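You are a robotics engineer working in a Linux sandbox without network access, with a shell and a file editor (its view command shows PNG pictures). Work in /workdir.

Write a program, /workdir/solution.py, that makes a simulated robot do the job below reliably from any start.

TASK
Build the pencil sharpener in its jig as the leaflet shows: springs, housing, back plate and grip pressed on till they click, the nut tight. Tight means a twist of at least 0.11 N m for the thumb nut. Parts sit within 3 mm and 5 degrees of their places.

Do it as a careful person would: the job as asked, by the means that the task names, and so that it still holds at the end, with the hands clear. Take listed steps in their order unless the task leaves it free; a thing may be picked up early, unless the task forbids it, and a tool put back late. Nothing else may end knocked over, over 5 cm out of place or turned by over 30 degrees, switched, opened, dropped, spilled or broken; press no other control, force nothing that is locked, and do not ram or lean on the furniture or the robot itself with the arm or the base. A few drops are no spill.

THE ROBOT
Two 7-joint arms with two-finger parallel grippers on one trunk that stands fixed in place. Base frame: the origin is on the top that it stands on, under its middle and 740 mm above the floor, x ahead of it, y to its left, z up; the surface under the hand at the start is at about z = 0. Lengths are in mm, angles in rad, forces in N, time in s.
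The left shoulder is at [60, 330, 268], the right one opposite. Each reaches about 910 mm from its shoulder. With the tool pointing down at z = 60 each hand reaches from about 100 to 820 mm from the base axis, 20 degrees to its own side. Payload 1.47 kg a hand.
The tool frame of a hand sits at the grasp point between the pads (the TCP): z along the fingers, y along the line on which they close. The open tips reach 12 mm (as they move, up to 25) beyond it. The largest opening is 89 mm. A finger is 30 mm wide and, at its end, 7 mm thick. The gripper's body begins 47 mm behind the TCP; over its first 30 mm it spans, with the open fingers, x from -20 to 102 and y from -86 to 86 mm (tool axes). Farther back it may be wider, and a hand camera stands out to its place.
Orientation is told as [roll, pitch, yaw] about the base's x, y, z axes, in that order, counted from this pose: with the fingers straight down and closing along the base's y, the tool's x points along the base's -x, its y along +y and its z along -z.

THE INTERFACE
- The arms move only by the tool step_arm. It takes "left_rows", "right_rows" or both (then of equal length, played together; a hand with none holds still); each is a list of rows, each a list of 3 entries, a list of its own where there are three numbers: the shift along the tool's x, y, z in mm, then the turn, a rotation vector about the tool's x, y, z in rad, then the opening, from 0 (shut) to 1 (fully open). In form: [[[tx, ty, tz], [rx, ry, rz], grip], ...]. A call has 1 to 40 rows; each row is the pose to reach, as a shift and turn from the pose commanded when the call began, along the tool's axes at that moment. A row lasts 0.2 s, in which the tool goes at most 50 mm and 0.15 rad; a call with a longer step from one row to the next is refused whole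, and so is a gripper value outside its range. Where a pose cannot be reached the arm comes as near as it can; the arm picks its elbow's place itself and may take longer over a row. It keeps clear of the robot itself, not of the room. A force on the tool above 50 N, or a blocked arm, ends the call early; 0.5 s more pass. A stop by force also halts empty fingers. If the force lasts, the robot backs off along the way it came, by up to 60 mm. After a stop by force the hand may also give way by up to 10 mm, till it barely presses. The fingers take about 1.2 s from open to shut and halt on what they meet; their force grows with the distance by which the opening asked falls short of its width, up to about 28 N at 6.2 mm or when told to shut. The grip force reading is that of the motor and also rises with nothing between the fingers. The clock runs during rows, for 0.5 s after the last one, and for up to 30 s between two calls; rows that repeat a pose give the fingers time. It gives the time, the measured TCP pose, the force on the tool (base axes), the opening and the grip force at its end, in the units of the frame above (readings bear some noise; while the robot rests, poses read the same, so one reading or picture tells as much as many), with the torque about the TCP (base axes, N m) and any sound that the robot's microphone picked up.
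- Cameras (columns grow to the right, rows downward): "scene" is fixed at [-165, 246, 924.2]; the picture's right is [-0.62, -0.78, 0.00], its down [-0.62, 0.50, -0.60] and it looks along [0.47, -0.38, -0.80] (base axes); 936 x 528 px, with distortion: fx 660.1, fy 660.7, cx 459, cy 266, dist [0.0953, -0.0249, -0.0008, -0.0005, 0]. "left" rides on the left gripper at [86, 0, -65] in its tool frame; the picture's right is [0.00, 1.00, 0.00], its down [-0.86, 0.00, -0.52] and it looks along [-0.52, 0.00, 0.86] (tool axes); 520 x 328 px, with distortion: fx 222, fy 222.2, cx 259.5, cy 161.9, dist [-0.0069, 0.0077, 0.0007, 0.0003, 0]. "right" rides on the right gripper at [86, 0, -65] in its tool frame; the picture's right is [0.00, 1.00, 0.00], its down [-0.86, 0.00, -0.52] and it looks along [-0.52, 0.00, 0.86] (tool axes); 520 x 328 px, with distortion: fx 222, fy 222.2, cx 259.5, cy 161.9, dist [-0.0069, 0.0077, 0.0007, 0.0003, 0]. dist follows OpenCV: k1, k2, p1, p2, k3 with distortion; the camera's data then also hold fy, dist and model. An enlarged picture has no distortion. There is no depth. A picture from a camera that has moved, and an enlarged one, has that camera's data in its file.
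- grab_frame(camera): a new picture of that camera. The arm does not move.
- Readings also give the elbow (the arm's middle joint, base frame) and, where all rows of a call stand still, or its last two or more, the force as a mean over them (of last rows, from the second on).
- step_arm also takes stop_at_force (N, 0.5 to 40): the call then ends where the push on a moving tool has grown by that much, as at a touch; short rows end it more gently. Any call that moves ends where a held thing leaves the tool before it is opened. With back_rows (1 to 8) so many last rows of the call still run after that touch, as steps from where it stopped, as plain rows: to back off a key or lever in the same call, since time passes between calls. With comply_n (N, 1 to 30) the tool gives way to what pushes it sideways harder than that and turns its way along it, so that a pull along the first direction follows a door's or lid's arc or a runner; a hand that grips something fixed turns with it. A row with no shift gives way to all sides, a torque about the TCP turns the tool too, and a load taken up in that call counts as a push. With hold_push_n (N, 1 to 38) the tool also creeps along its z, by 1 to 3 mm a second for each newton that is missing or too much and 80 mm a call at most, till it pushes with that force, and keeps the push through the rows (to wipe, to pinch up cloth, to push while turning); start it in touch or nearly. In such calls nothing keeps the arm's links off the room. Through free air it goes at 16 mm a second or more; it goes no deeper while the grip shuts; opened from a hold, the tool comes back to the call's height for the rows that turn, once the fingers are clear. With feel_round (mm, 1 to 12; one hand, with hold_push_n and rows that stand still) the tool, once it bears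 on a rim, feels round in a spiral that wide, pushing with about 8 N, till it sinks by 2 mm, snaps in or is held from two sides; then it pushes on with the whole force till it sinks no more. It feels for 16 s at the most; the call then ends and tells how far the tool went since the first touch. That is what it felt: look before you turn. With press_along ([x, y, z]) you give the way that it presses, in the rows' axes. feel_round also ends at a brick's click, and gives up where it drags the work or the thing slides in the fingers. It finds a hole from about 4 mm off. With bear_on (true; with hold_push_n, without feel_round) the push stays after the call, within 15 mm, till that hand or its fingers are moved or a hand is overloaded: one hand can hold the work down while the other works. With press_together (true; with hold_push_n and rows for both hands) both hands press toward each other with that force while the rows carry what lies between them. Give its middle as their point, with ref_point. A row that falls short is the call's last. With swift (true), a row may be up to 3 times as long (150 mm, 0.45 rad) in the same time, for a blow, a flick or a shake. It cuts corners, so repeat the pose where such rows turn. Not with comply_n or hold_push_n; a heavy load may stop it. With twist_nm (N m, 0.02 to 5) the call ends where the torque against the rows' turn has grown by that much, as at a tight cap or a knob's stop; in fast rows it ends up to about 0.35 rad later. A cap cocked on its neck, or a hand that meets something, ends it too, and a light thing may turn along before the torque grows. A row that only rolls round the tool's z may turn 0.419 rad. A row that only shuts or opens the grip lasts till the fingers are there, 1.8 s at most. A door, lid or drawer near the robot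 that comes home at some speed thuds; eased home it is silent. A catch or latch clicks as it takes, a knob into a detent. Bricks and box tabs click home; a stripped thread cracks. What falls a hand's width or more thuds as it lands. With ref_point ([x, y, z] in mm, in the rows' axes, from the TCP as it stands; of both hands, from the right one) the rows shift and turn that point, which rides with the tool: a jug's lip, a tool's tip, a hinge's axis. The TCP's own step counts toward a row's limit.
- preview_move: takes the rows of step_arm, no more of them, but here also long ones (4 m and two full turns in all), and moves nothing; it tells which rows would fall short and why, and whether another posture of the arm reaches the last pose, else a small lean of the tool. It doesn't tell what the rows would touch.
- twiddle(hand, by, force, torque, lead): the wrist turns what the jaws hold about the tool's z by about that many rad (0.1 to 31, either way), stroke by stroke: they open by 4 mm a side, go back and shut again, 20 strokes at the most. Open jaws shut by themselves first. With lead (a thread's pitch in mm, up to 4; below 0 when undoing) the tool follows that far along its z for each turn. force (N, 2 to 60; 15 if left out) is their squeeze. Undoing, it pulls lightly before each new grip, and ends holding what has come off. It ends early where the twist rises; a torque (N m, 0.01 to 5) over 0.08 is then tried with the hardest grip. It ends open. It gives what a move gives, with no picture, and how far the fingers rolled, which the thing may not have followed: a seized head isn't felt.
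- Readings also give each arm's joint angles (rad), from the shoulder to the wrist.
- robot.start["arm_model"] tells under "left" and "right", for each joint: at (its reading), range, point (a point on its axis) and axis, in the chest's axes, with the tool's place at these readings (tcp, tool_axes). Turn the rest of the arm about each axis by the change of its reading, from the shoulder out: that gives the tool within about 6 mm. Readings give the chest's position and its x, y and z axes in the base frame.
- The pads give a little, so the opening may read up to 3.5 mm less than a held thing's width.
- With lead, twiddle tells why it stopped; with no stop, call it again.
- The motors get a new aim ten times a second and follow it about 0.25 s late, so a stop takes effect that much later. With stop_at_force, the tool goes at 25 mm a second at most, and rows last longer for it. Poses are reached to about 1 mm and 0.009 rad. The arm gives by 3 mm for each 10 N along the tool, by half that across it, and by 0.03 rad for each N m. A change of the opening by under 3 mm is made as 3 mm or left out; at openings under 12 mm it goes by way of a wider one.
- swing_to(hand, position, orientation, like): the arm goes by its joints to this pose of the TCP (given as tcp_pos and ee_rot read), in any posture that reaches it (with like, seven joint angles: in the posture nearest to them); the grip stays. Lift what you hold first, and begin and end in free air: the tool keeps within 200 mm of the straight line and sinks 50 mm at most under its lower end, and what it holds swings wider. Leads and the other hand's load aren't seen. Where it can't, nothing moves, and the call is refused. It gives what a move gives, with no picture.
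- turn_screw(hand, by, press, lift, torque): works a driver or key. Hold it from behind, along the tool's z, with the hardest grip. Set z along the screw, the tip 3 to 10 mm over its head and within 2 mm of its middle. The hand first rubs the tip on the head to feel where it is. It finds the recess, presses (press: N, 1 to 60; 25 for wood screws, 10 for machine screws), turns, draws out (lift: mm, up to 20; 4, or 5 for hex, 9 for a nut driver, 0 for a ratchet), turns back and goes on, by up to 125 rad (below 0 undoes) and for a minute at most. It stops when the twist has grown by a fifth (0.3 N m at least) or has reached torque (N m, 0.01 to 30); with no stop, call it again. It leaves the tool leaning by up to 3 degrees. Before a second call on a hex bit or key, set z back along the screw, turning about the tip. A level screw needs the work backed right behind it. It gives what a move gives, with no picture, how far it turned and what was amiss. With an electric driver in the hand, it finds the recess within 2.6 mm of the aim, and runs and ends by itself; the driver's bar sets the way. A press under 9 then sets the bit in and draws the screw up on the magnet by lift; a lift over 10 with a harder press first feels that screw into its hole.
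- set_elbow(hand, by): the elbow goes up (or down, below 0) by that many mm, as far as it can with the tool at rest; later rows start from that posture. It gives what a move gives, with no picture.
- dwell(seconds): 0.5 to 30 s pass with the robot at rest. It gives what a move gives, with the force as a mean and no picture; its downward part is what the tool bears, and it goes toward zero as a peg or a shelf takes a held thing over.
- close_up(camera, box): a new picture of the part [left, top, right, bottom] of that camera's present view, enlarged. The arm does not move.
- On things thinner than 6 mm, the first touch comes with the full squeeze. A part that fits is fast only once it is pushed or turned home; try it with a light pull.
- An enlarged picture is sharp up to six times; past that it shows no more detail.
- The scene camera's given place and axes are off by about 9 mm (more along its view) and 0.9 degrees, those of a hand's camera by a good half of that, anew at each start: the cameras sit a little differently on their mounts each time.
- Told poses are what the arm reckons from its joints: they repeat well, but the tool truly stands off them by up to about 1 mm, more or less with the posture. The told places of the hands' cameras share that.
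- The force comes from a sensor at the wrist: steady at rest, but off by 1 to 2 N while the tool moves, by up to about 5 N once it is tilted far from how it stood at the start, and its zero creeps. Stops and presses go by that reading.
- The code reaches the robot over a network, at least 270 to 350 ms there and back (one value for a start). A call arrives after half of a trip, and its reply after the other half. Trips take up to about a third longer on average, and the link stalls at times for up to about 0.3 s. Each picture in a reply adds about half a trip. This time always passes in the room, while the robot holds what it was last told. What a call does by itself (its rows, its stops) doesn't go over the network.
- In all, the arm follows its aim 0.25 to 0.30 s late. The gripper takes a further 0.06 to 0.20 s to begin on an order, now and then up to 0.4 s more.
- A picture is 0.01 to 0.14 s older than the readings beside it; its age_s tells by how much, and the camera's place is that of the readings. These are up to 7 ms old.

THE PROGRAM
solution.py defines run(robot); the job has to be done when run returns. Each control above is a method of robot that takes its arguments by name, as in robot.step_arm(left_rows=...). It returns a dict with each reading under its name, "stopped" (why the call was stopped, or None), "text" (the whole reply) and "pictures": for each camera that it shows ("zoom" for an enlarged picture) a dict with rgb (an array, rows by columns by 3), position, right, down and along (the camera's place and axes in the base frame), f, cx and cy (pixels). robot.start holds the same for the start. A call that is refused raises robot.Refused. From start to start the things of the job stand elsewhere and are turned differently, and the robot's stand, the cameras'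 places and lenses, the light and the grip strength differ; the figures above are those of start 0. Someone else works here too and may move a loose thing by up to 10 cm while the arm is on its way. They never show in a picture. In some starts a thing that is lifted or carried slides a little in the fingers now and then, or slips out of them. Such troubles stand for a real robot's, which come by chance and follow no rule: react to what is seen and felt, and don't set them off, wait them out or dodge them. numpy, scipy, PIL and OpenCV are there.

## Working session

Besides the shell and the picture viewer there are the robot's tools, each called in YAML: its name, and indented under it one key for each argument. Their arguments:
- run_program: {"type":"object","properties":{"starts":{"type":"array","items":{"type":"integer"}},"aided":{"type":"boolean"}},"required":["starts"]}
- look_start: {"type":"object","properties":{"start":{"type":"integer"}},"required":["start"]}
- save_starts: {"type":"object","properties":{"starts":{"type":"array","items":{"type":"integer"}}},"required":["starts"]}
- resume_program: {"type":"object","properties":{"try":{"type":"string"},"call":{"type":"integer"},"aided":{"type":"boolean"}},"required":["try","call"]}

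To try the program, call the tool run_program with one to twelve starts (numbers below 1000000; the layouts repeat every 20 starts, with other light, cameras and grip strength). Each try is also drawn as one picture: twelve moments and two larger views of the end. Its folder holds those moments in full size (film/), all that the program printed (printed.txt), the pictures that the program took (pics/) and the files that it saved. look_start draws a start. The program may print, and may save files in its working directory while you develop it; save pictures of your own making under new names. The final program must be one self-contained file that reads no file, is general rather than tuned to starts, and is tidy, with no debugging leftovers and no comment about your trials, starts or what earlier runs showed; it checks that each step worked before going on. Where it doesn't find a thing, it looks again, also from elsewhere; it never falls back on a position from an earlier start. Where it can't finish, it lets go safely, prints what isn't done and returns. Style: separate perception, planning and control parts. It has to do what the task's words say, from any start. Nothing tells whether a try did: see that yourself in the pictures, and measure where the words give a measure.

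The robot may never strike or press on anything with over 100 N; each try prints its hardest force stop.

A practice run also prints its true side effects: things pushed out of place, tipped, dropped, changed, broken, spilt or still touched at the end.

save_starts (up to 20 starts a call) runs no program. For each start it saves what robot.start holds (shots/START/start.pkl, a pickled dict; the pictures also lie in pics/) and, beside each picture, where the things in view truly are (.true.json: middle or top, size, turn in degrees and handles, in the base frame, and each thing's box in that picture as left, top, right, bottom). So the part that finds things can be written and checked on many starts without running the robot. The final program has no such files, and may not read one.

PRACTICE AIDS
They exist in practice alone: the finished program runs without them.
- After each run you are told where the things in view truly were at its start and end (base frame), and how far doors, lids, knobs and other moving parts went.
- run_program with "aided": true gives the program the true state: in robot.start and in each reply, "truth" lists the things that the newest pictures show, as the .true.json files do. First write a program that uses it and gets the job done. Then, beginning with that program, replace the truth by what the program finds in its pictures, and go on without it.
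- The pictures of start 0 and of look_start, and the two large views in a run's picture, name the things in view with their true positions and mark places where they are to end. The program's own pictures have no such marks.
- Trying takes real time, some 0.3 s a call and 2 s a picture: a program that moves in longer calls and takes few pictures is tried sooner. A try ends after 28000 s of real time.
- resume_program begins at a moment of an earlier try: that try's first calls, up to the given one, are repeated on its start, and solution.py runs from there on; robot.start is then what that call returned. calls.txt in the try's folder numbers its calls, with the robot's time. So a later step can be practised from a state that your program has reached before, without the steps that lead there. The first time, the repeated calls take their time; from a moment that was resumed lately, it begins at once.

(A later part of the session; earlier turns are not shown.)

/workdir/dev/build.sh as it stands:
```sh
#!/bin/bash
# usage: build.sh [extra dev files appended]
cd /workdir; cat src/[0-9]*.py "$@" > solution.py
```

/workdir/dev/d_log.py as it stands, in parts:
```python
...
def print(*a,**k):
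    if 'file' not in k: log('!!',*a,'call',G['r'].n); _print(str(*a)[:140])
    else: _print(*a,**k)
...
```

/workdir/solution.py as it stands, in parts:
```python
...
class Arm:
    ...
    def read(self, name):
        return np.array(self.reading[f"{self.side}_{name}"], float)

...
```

```bash
cd /workdir; sed -n 281,540p src/60_job.py
```

```text
        world.touched.add(part)
        self.planner.bumps.append(hand)
        if arm.follow([drawn_back(hand, arm.aim[2, 3] - hand[2, 3]), hand], stop_at_force=6) and distance(arm.pose, hand) > 1.5:
            raise Setback(f"the fingers met something beside the {part.name}")
        if not world.locate(part, [self.picture_of(part)], 1) or distance(pick.hand(world.poses[part]), hand) > 3.5:
            raise Setback(f"the {part.name} isn't between the fingers")
        arm.open_to(pick.grasp.squeeze)
        views = [self.picture_of(part)]
        held = inverse(views[0].hand) @ world.poses[part] @ flat(yaw=pick.turn)
        fit, slid = world.locate_held(part, pick.grasp, held, views)
        if not world.shows(part, fit) or not -5 < arm.opening - pick.grasp.width < 2.5:
            arm.open_to(pick.grasp.opening)
            raise Setback(f"the fingers didn't get hold of the {part.name}")
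        self.planner.bumps.pop()
        world.lift(part)
        self.load, arm.load_width = Load(pick, fit.pose if slid else held, fit.pose), arm.opening
        arm.go([drawn_back(arm.aim, 35 + 25 * max(0.0, pick.grasp.lean))], stop_at_force=12)
        self.measure_load()

    def measure_load(self, views=None):
        load, part = self.load, self.load.pick.part
        corners = apply(load.pose, part.shape.corners)
        fit, slid = self.world.locate_held(part, load.pick.grasp, load.taken, views or [self.arm.picture_of(corners, 15)])
        if slid or not self.world.shows(part, fit):
            fit, slid = self.world.locate_held(part, load.pick.grasp, load.taken, [self.arm.picture_of(corners, 50)])
        if not self.world.shows(part, fit):
            load.doubt = 30.0
            raise Setback(f"the {part.name} isn't seen in the fingers")
        load.taken, load.held, load.doubt = fit.pose if slid else load.taken, fit.pose, 0.0

    def release(self, pose, gap, rise):
        """Lets the part go where it stands, and draws the fingers up."""
        pick, self.load = self.load.pick, None
        self.world.put(pick.part, pose)
        pick.arm.open_to(pick.grasp.width + gap)
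        pick.arm.go([shifted(pick.arm.aim, dz=rise)], stride=15)

    def set_down(self):
        """Lowers the part till it touches.  If it does so early, and again in another place, it hangs lower than it seems.

        One that had fallen over is looked for anew, as it may roll or stand otherwise than thought.
        """
        arm, load = self.arm, self.load
        with suppress(Setback):
            self.measure_load()
        above = self.travel_to_any(arm, (shifted(hand, dz=20 + load.doubt) for hand in self.planner.spots(load)))
        arm.follow([shifted(above, dz=-23 - load.doubt)], stop_at_force=4)
        if above[2, 3] - arm.pose[2, 3] < 15 and not load.bumped:
            load.bumped = True
            self.planner.bumps.append(above)
            arm.go([shifted(above, dz=20)])
            raise Setback(f"something is in the way of the {load.pick.part.name}")
        self.release(load.pick.part.shape.on_table(load.pose), 10, 35)
        if tilt_of(load.pick.grasp.frame) > 0.3:
            self.world.forget(load.pick.part)

    # ----- Fitting -----

    def fit(self):
        world, arm, load = self.world, self.builder, self.load
        part = load.pick.part
        height, base = part.halts[0]
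        spin = self.planner.spin_for(load)
        target = world.target(part, base, height) @ flat(yaw=spin)
        self.travel(arm, load.hand_for(shifted(target, dz=max(height + 10, world.top + 18 - target[2, 3]))))
        self.measure_load()
        for number, (height, base) in enumerate(part.halts):
            if number:
                self.feel_down(target, height, height + 1.5)
            target = self.line_up(height, base, spin)
        self.feel_down(target, part.rest if part.slides_home else part.rest - 2.5, part.rest + part.leeway)
        if part.clicks and not arm.press():
            load.tries += 1
            raise Setback(f"the {part.name} didn't click")
        rest = flat(z=part.rest) if part is NUT else leaning(CRANK_SAG * (part is CRANK))
        world.fitted.append(part)
        self.release(flat(*load.pose[:2, 3], target[2, 3], yaw_of(load.pose)) @ rest, 5, 45)

    def line_up(self, height, base, spin):
        """Halts the part above its seat, measures it and what it has to meet, and brings the two in line; returns the seat."""
        world, arm, load = self.world, self.builder, self.load
        part = load.pick.part
        halt = load.hand_for(shifted(world.target(part, base, height), dz=height) @ flat(yaw=spin)) @ flat(part.peek)
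        arm.follow([shifted(halt, dz=arm.aim[2, 3] - halt[2, 3]), halt], stop_at_force=5)
        if distance(arm.pose, halt) > 3:
            load.tries += 1
            raise Setback(f"the {part.name} met something above its seat")
        both = np.r_[apply(load.pose, part.shape.corners), apply(world.frame @ part.seat, part.shape.corners)]
        views = [self.picture_of(JIG), arm.picture_of(both, 2)]
        self.measure_load(views)
        if not load.ready:
            raise Setback(f"the {part.name} has slid in the fingers")
        extra = [(part.shape, views[0].hand @ load.held)]
        world.locate_jig(views, extra)
        if base is not JIG:
            world.locate_fitted(base, views, extra)
        target = world.target(part, base, height) @ flat(yaw=spin)
        arm.arrive(load.hand_for(shifted(target, dz=height)), 0.025 if height > 20 or part.turns == ROUND else 0.0)
        return target

    def feel_down(self, target, goal, enough):
        """Lowers the part towards a height above its seat; where it catches before it is low enough, it is tried a little aside."""
        arm, load = self.builder, self.load
        part = load.pick.part
        probes = [shifted(target, dx, dy) for dx, dy in self.PROBES]
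        if part is CRANK:
            probes[1:1] = [target @ flat(yaw=turn) for turn in (0.14, -0.14)]
        for number, probe in enumerate(probes):
            hand = load.hand_for(probe)
            if number:
                arm.go([shifted(arm.aim, dz=2.5)])
                arm.arrive(shifted(hand, dz=arm.pose[2, 3] - hand[2, 3]), 0.0)
            gently = part.touch < 2 and arm.aim[2, 3] - hand[2, 3] < goal + 12
            arm.follow([shifted(hand, dz=goal)], 0.4 if gently else Arm.ROW_SHIFT, stop_at_force=part.touch if gently else max(part.touch, 3))
            if arm.pose[2, 3] - hand[2, 3] < enough:
                return
        load.tries += 1
        raise Setback(f"the {part.name} catches on something")

    def sides_of(self, part):
        """Yields pictures of a fitted part: from where the hand is, then from two more sides."""
        yield self.picture_of(part, 10)
        for turn in (-1.2, 1.2):
            self.travel(self.builder, turned(self.builder.base, flat(*self.world.poses[part][:2, 3], self.world.top + 45), turn))
            yield self.picture_of(part, 10)

    def inspect(self, part):
        """Looks, from several sides if need be, whether a part that was let go sits in its seat."""
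        world, arm = self.world, self.builder
        for view in self.sides_of(part):
            views = [view]
            if part in (ROLLER, RING, HOUSING, BACK, COLLAR):
                views.append(arm.picture_of(apply(world.poses[SPINDLE], [(0, 0, 50), (0, 0, 84)]), 12))
                world.locate_fitted(SPINDLE, views, [])
            if world.seated(part, views):
                return
        world.fitted.remove(part)
        world.forget(part)
        raise Setback(f"the {part.name} isn't in its seat")

    def check_drawer(self):
        """The drawer stands loose under the housing, and keeps it from going on if it has been pushed out of its seat."""
        self.use(self.builder)
        self.travel(self.builder, self.world.frame @ DRAWER.seat @ flat(z=self.world.top + 25, yaw=np.pi))
        self.add(DRAWER)

    # ----- The spindle, the nut and the crank -----

    def set_spindle(self):
        """Turns the spindle by its shaft till its arm points at the drawer."""
        for _ in range(4):
            angle = self.world.locate_spindle(list(self.sides_of(SPINDLE)))
            if abs(angle) < 0.3:
                return
            self.hand_over_axis(angle / 2, SPINDLE.seat[2, 3] + 54)
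            self.builder.roll(-angle)
            self.builder.go([shifted(self.builder.aim, dz=40)], stride=15)
        raise Setback("the spindle doesn't stay in its place")

    def hand_over_axis(self, turn, tip=NUT.seat[2, 3] + 5.5):
        """Brings the builder's open fingers beside the nut, or with their tips at another height on the spindle."""
        arm, goal = self.builder, turned(self.builder.base, self.world.frame @ flat(z=tip + finger_reach(24)), turn)
        if distance(arm.aim, goal) > 8:
            self.travel(arm, shifted(goal, dz=40), 34)
            arm.go([goal], stop_at_force=6)
            return
        if arm.opening < 33:
            arm.open_to(34)
        arm.swing(goal)

    def crank_angle(self):
        """How far the crank stands from its place, as seen from beside the nut."""
        for turn in (2.6, 0.8, -1.2):
            self.hand_over_axis(turn)
            view = self.builder.picture_of(apply(self.world.frame @ CRANK.seat, at_height(circle(0, 0, 55), 12)))
            angle = self.world.locate_crank([view])
            if angle is not None:
                return angle
        raise Setback("the crank isn't seen")

    def stroke(self, sweep):
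        """Turns the nut clockwise.  The hand bears down on it meanwhile, which brakes the spindle."""
        self.hand_over_axis(2.6)
        return self.builder.roll(-sweep, hold_push_n=6, twist_nm=0.06)

    def run_nut_down(self):
        """Turns the nut till the crank lies level under it and turns with it."""
        for _ in range(7):
            self.stroke(5.2)
        angle = self.crank_angle()
        for _ in range(8):
            sweep = 5.2 if self.world.crank_sags else float(np.clip(angle % (2 * np.pi), 1.5, 5.2))
            stopped, expected = self.stroke(sweep), angle - sweep
            angle = self.crank_angle()
            if (stopped and not self.world.crank_sags) or abs(wrap(angle - expected)) < 0.4:
                return
        raise Setback("the nut doesn't come down on the crank")

    def set_crank(self, tolerance=0.025):
        """Turns the crank to its place by the nut.  The pads pull the nut's flats into line, so each turn begins where the last ended."""
        turn = np.inf
        for _ in range(6):
            angle = self.crank_angle()
            if abs(angle) < tolerance:
                return
            turn = turn if abs(turn - angle) < 2.6 else angle / 2
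            self.hand_over_axis(turn)
            self.builder.roll(-angle)
            turn -= angle
        raise Setback("the crank doesn't stay in its place")

    def tighten_nut(self):
        """Twists the nut while the helper's fingers stand in the crank's way."""
        helper = self.helper
        self.set_crank(0.5)
        plan = self.planner.crank_stop()
        if plan is None:
            raise Stuck("the left hand can't get to the crank")
        (high, ready, stop), turn, angle = plan
        self.hand_over_axis(turn)
        try:
            helper.swing(high)
            helper.go([ready, stop @ flat(z=30)])
            helper.go([stop], stop_at_force=6)
            for _ in range(12):
                self.hand_over_axis(turn)
                if "torque asked for" in (self.builder.twiddle(angle, self.THREAD_PITCH, self.NUT_TORQUE) or ""):
                    break
            else:
                raise Setback("the nut doesn't get tight")
        finally:
            if distance(helper.aim, stop) < distance(high, stop) - 5:
                helper.go([ready, high], stride=20)
            helper.swing(self.planner.parking[helper])
        self.crank_angle()
        if not self.world.seated(NUT, [self.picture_of(NUT, 10)]):
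            raise Setback("the nut doesn't sit on the crank")

    # ----- Giving up -----

    def let_go(self):
        """Sets down what is held, and takes the hand away."""
        with suppress(Setback):
            self.back_off()
        with suppress(Setback):
            if self.load:
                self.set_down()
        with suppress(Setback):
            self.withdraw()


def run(robot):
    job = Job(robot)
    try:
        job.run()
        print("The sharpener is built.")
    except Stuck as reason:
        job.let_go()
        print(f"Stopped: {reason}. Not done: {'; '.join(name for name, _ in job.todo)}.")
```

```bash
cd /workdir; sed -n 236,258p src/10_shape.py; sed -n 1,25p src/15_parts.py; cat > dev/lint.py <<'E'
import ast,re,sys,collections
src=open('solution.py').read()
tree=ast.parse(src)
names=collections.Counter(re.findall(r'[A-Za-z_][A-Za-z_0-9]*',src))
for node in ast.walk(tree):
    if isinstance(node,(ast.FunctionDef,ast.ClassDef)) and names[node.name]<2 and not node.name.startswith('__'):
        print('unused def',node.name,node.lineno)
    if isinstance(node,(ast.Import,ast.ImportFrom)):
        for a in node.names:
            if names[a.asname or a.name]<2: print('unused import',a.name)
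    if isinstance(node,ast.Name) and isinstance(node.ctx,ast.Store) and names[node.id]<2: print('unused name',node.id,node.lineno)
    if isinstance(node,ast.Attribute) and isinstance(node.ctx,ast.Store) and names[node.attr]<2: print('unused attr',node.attr,node.lineno)
    if isinstance(node,ast.FunctionDef):
        loads={n.id for n in ast.walk(node) if isinstance(n,ast.Name) and isinstance(n.ctx,ast.Load)}
        for n in ast.walk(node):
            if isinstance(n,ast.Name) and isinstance(n.ctx,ast.Store) and n.id not in loads and n.id!='_': print('unused local',n.id,n.lineno)
        for a in node.args.args:
            if a.arg not in loads and a.arg!='self': print('unused arg',a.arg,node.name)
L=[len(l) for l in src.split('\n')]
print('max',max(L),'>140:',sum(l>140 for l in L),'>130:',sum(l>130 for l in L),'>120:',sum(l>120 for l in L))
for i,l in enumerate(src.split('\n')):
    if len(l)>int(sys.argv[1]): print(i+1,len(l),l.strip()[:70])
E
dev/build.sh; python dev/lint.py 136 | cut -c1-200 | head -70
```

```text
        whole.rows.append(np.c_[apply(pose, points), tangents @ turn, outward @ turn, radius, weight])
        whole.prisms += [Prism([loop @ turn[:2, :2] + (x, y) for loop in p.loops], p.low + z, p.high + z, p.colour, p.clear)
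                         for p in shape.prisms]
    return whole


def corner_arcs(x0, x1, y0, y1, corners):
    back, front = corners
    return [(x1 - front, y1 - front, front, 0.0), (x0 + back, y1 - back, back, np.pi / 2),
            (x0 + back, y0 + back, back, np.pi), (x1 - front, y0 + front, front, 1.5 * np.pi)]


def rectangle(x0, x1, y0, y1, corners=(0, 0)):
    return np.array([(x + r * np.cos(start + a), y + r * np.sin(start + a))
                     for x, y, r, start in corner_arcs(x0, x1, y0, y1, corners)
                     for a in np.linspace(0, np.pi / 2, 7 if r > 0 else 1)])


def circle(x, y, r):
    angle = np.linspace(0, 2 * np.pi, 16 if r < 6 else 32, endpoint=False)
    return np.c_[x + r * np.cos(angle), y + r * np.sin(angle)]


BODY = (-82, 30, -29, 29)
BODY_CORNERS = (4.4, 13.5)
RODS = [(16.5, 16.5), (-16.5, -16.5)]
POSTS = [(-16.5, 16.5), (16.5, -16.5)]
ROLLER_ORBIT, CRANK_LENGTH = 10.5, 46.0


def jig_shape():
    shape = Shape(1.2)
    shape.box(-96, 54, -45, 45, 0, 10, "dark", corners=(4, 4), bevel=0.9)
    shape.box(-85.5, -29.5, -34, 34, 10, 22.5, "grey")
    shape.guide(-29.5, -23.5, -20, 20, 10, 15.5, "grey", 1.0, 1.5)
    for side in (1, -1):
        shape.box(-38, -14, side * 45, side * 67, 0, 3, "dark")
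        shape.guide(6, 22, side * 23.5, side * 35.5, 10, 22.5, "grey", 1.0, 1.5)
        shape.guide(23.5, 29.5, side * 16, side * 22, 10, 15.5, "grey", 1.0, 1.5)
        for x0, x1, y0, y1 in ((-78, -66, 29.5, 35.5), (6, 18, 29.5, 35.5), (-88.5, -82.5, 12, 24), (30.5, 34.5, 16, 22)):
            shape.guide(x0, x1, side * y0, side * y1, 10, 28, "brass", 1.0, 2.0)
    return shape


def block_shape():
    shape = Shape(1.5)
    shape.box(-100, 100, -25, 25, 0, 12, "wood", corners=(4.4, 4.4), bevel=0.5)
    return shape
max 144 >140: 6 >130: 38 >120: 130
1282 140 return replace(max(rivals, key=lambda fit: fit.score * (1 + sum(stray.
1500 143 return [shifted(pivot @ flat(x) @ leaning(tip) @ inverse(pivot) @ pose
1633 141 tall = (self.points[:, 2] > min(200, links[:, 2].min() - 100)) & (np.l
1661 144 lifted = shifted(hand, dz=min(height - z, 120)) if 260 < radius < 670 
1752 138 return [inverse(pose) @ flat(*spot[:2, 3], z, yaw_of(spot)) for z in s
1774 137 SLANTS = ([(lean, aside, 12) for lean, aside in ((0, 0), (0.15, 8), (0
1823 141 return abs(polar(arm.base, hand)[3]) < self.MOST_TURN and self.can_sta
1842 140 ways = [Way(arm, goal, level - lowest, lane, partial(self.keeps_off_wa
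1864 138 passed = [angles for a, b in zip(postures, postures[1:]) for angles in
1951 141 if self.world.holder(part) is BLOCK or distance_across(self.world.pose
2196 137 stopped = self.call("step_arm", **{f"{self.side}_rows": [[[0, 0, 0], [
2635 142 arm.follow([shifted(hand, dz=goal)], 0.4 if gently else Arm.ROW_SHIFT,
2721 138 """Turns the crank to its place by the nut.  The pads pull the nut's f
```

```bash
cd /workdir; for f in src/*.py; do awk -v f=$f 'length>128{print f":"NR": "$0}' $f; done | cut -c1-190; cat dev/rep.py; grep -n "def run" -A22 dev/d_log.py | cut -c1-160
```

```text
src/10_shape.py:11:     """An upright solid between two heights; its first loop is the outline, the others are holes.  A clear one shows its far edges."""
src/10_shape.py:103:         return np.vstack([self.tops, *(ring for p in self.prisms for ring in p.wall(step, 2 + int((p.high - p.low) / step))[1:])])
src/15_parts.py:336:             [Grasp(0, 0, 1.5, 42, 0.75 * np.pi + turn) for turn in (0, -0.3, 0.3, -0.55, 0.55)] + [Grasp(0, 0, 1.5, 56, np.pi / 4)])
src/15_parts.py:341: COLLAR = Part("collar", sleeve_shape(9, 8, 4.85, "black"), ROUND, flat(0, 0, 90.5), [(32, SPINDLE)], grasps(0, 0, 2, 18, ways=4),
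src/35_search.py:140:     """The other poses in which a thing shows much the same outline: turned by quarters, and a round or fallen one end for end."""
src/35_search.py:145:     return [pose @ middle @ flip @ flat(yaw=quarter * np.pi / 2) @ inverse(middle) for flip in flips for quarter in quarters][1:]
src/35_search.py:155:     """The shifts of the jig (x, y) and of the camera on its mount (x, y, z) that explain where each view shows the jig's plate."""
src/36_fallen.py:2:     """The edges in a view's mask that no known body explains: for eight directions, how far each pixel is from the nearest one."""
src/36_fallen.py:82:     """Fits a fallen part.  With more slack a fit is freer to match anything, and counts a little less; so does one upside down."""
src/36_fallen.py:109:     return replace(max(rivals, key=lambda fit: fit.score * (1 + sum(stray.covered(shape, fit.pose) for stray in strays))), score=best.score)
src/36_fallen.py:113:     """The housing's pose, turned over if the lettering on its sides stands on its head: few letters are tall, and none hang low."""
src/38_world.py:33:         return [(shape, at) for shape, at in self.stand + self.bodies(LEAFLET, *without) if distance(at, pose) < shape.radius + 140]
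src/38_world.py:108:         """Whether a fit from near by is good enough to tell that a thing is there.  The clear drawer hardly shows when it lies."""
src/38_world.py:180:         """Finds which way the crank points, and whether it still sags for want of the nut; gives the angle from its place, or None."""
src/38_world.py:187:         self.poses.update({part: self.poses[CRANK] @ inverse(CRANK.seat) @ part.seat for part in (NUT, GRIP) if part in self.fitted})
src/38_world.py:198:         firm = refine(views, part.shape, pose, (1, 1, 0.2, 0.003, 0.01, twist if part is SPINDLE else twist / 5), others, pivot=pivot)
src/38_world.py:201:             return [shifted(pivot @ flat(x) @ leaning(tip) @ inverse(pivot) @ pose, dz=-drop) for x, drop, tip in product(shifts, drops, tips)]
src/38_world.py:211:         loose = max((refine(views, part.shape, guess, (3, 1, 3, 0.003, 0.12, twist), others, (2, 1.2, 0.8, 0.4, 0.2, 0.2), pivot)
src/40_plan.py:9:     return np.array([np.hypot(dx, dy), azimuth, hand[2, 3], wrap(heading - azimuth - np.pi), lean_of(flat(yaw=-heading) @ hand)])
src/40_plan.py:45:         self.hand = rigid(Rotation.from_matrix(np.transpose(model["tool_axes"]) * TOOL_AXES).as_matrix(), np.add(model["tcp"], chest))
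src/40_plan.py:51:         for point, axis, turn in zip(self.points, self.axes, Rotation.from_rotvec(self.axes * np.c_[angles - self.rest]).as_matrix()):
src/40_plan.py:61:         return np.vstack([*(np.linspace(a, b, 8) for a, b in zip(knots, knots[1:])), points[self.ELBOW] - 75 * axes[self.ELBOW]])
src/40_plan.py:110:         tall = (self.points[:, 2] > min(200, links[:, 2].min() - 100)) & (np.linalg.norm(self.points[:, :2] - skeleton[0, :2], axis=1) > 100)
src/40_plan.py:135:         """From a pose up to where the arm can swing; very near its base or far from it, the hand backs out the way it points."""
src/40_plan.py:138:         lifted = shifted(hand, dz=min(height - z, 120)) if 260 < radius < 670 else drawn_back(hand, min(height - z, 40 if radius < 670 else 20))
src/40_plan.py:144:         """The same way by close stops for straight moves, bulging to one side; the hand swings to this turn for them, and back."""
src/40_plan.py:147:         stops = [turned(self.base, shifted(from_polar(self.base, *place), *bulge * np.sin(angle) * side), turn) @ leaning(place[4])
src/40_plan.py:194:         """Whether the part is held as it has to be to be fitted.  The spindle can't stand on the table, and is fitted as it is held."""
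src/40_plan.py:229:         return [inverse(pose) @ flat(*spot[:2, 3], z, yaw_of(spot)) for z in sorted({max(floor, spot[2, 3] - depth) for depth in depths})]
src/40_plan.py:234:             ways += [Grasp(0, 0, 0.6, waist.width, 0, aside, lean, gape, frame) for frame in frames(spot, 6, 14, 20) for gape in (12, 5)
src/40_plan.py:239:         ways += [Grasp(0, 0, 0.6, part.shape.height, yaw, aside, 0, 8, lengthwise) for yaw in (0, np.pi) for aside in (0, 14, -14)]
src/40_plan.py:251:     SLANTS = ([(lean, aside, 12) for lean, aside in ((0, 0), (0.15, 8), (0.3, 12), (0.45, 13), (0.6, 14), (0.3, 7), (0.36, 4), (0.4, 1))]
src/40_plan.py:295:         """Near its base an arm gets a little farther in than its usual posture allows; the finger tips are kept off the bases."""
src/40_plan.py:298:         if any(arm is who and distance(hand, pose) < 12 and np.trace(hand @ inverse(pose)) > 3.995 for who, pose in self.refused):
src/40_plan.py:300:         return abs(polar(arm.base, hand)[3]) < self.MOST_TURN and self.can_stand(arm, hand, self.OVERBEND) and self.wrist_is_clear(arm, hand)
src/40_plan.py:319:         ways = [Way(arm, goal, level - lowest, lane, partial(self.keeps_off_walls, arm)) for lane in (0, 185, 235, 400) for level in levels]
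src/40_plan.py:341:         passed = [angles for a, b in zip(postures, postures[1:]) for angles in np.linspace(a, b, 3 + int(np.abs(b - a).max() / 0.12))[1:]]
src/40_plan.py:397:         shifts = sorted(circle(0, 0, 60), key=lambda shift: -sum(things.query(skin[::9, :2] + share * shift)[0].clip(0, 70).mean()
src/40_plan.py:415:             return self.reaches(arm, hand) and self.can_stand(arm, hand, 0.1 * self.OVERBEND) and obstacles.room(boxes, [hand]) > 0
src/40_plan.py:428:         if self.world.holder(part) is BLOCK or distance_across(self.world.poses.get(part, self.world.frame), flat(*self.builder.base)) > 150:
src/40_plan.py:496:         return [[from_polar(arm.base, max(radius, 240), azimuth + aside, z, turn) for z in (190, 250) for aside in (0, -0.25, 0.25)]
src/40_plan.py:502:         return [above @ flat(0, side) for side in (-130, 130)] + [turned(arm.base, above, turn) for turn in (-2.3, -0.75, 0.8, 2.35)]
src/40_plan.py:505:         """The helper's way to where its shut fingers lie in the crank's path, and the turn and angle of a stroke clear of it."""
src/50_control.py:104:         stopped = self.call("swing_to", hand=self.side, position=goal[:3, 3].tolist(), like=None if like is None else like.tolist(),
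src/50_control.py:155:         stopped = self.call("step_arm", **{f"{self.side}_rows": [[[0, 0, 0], [0, 0, -turn], 0.0] for turn in turns.tolist()]}, **options)
src/50_control.py:198:     return min(enumerate(options), key=lambda option: np.linalg.norm(to_vector(inverse(option[1]) @ pose) * [1, 1, 1, 30, 30, 30]))
src/60_job.py:161:             world.put(part, right_way_up([view for _, close in looks for view in close], best.pose) if part is HOUSING else best.pose)
src/60_job.py:228:         """Takes a part.  The grasp is chosen anew if it is awkward, or if the part, seen from near by, needs another heading."""
src/60_job.py:382:         """Lowers the part towards a height above its seat; where it catches before it is low enough, it is tried a little aside."""
src/60_job.py:394:             arm.follow([shifted(hand, dz=goal)], 0.4 if gently else Arm.ROW_SHIFT, stop_at_force=part.touch if gently else max(part.touch, 3))
src/60_job.py:404:             self.travel(self.builder, turned(self.builder.base, flat(*self.world.poses[part][:2, 3], self.world.top + 45), turn))
src/60_job.py:480:         """Turns the crank to its place by the nut.  The pads pull the nut's flats into line, so each turn begins where the last ended."""
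def rep(f,*pairs):
    p='/workdir/src/'+f if '/' not in f else f; s=open(p).read()
    for a,b in zip(pairs[::2],pairs[1::2]):
        assert s.count(a)==1,(s.count(a),a)
        s=s.replace(a,b)
    open(p,'w').write(s)
103:def run(robot):
104-    global T0; T0=time.time()
105-    os.makedirs('m',exist_ok=True); t=robot.start['time_s']; S=None; G['aided']='truth' in robot.start
106-    if t>0:
107-        for f in sorted(glob.glob('/workdir/runs/*/st_%.1f.pkl'%t)):
108-            C=pickle.load(open(f,'rb'))
109-            if np.allclose(C['arms']['right']['aim'][:3,3],robot.start['right_tcp_pos'],atol=4): S=C
110-    lost=None
111-    if t>0 and not S:
112-        for f in sorted(glob.glob('/workdir/runs/*/log.txt'))[::-1]:
113-            d=os.path.dirname(f)
114-            if not os.path.exists(d+'/calls.txt'): continue
115-            calls=open(d+'/calls.txt').read()
116-            for name,n in re.findall(r"!! Setback in 'fit the (.*?)'.*call (\d+)",open(f).read()):
117-                m=re.search(r'^ *%s\b.*$'%n,calls,re.M)
118-                if not S and m and abs(float(m.group(0).split()[1])-t)<2.5 and (os.path.basename(d),int(n)) in RES:
119-                    fs=[x for x in sorted(glob.glob(d+'/st_*.pkl'),key=lambda f:float(f.split('st_')[-1][:-4])) if float(x.split('st_')[-1][:-4])<t]
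120-                    if fs: S=pickle.load(open(fs[-1],'rb')); S['n']=int(n); lost=BY[name]; log('resumed',d,n,name)
121-    r=G['r']=Count(robot,S['n'] if S else 0,S['start'] if S else robot.start); job=Job(r)
122-    if S:
123-        wload(job.world,S['W']); job.planner.choose_parking(job.builder); job.todo=job.todo[-S['left']:]
124-        for a in(job.builder,job.helper):
125-            a.__dict__.update(S['arms'][a.side])
```

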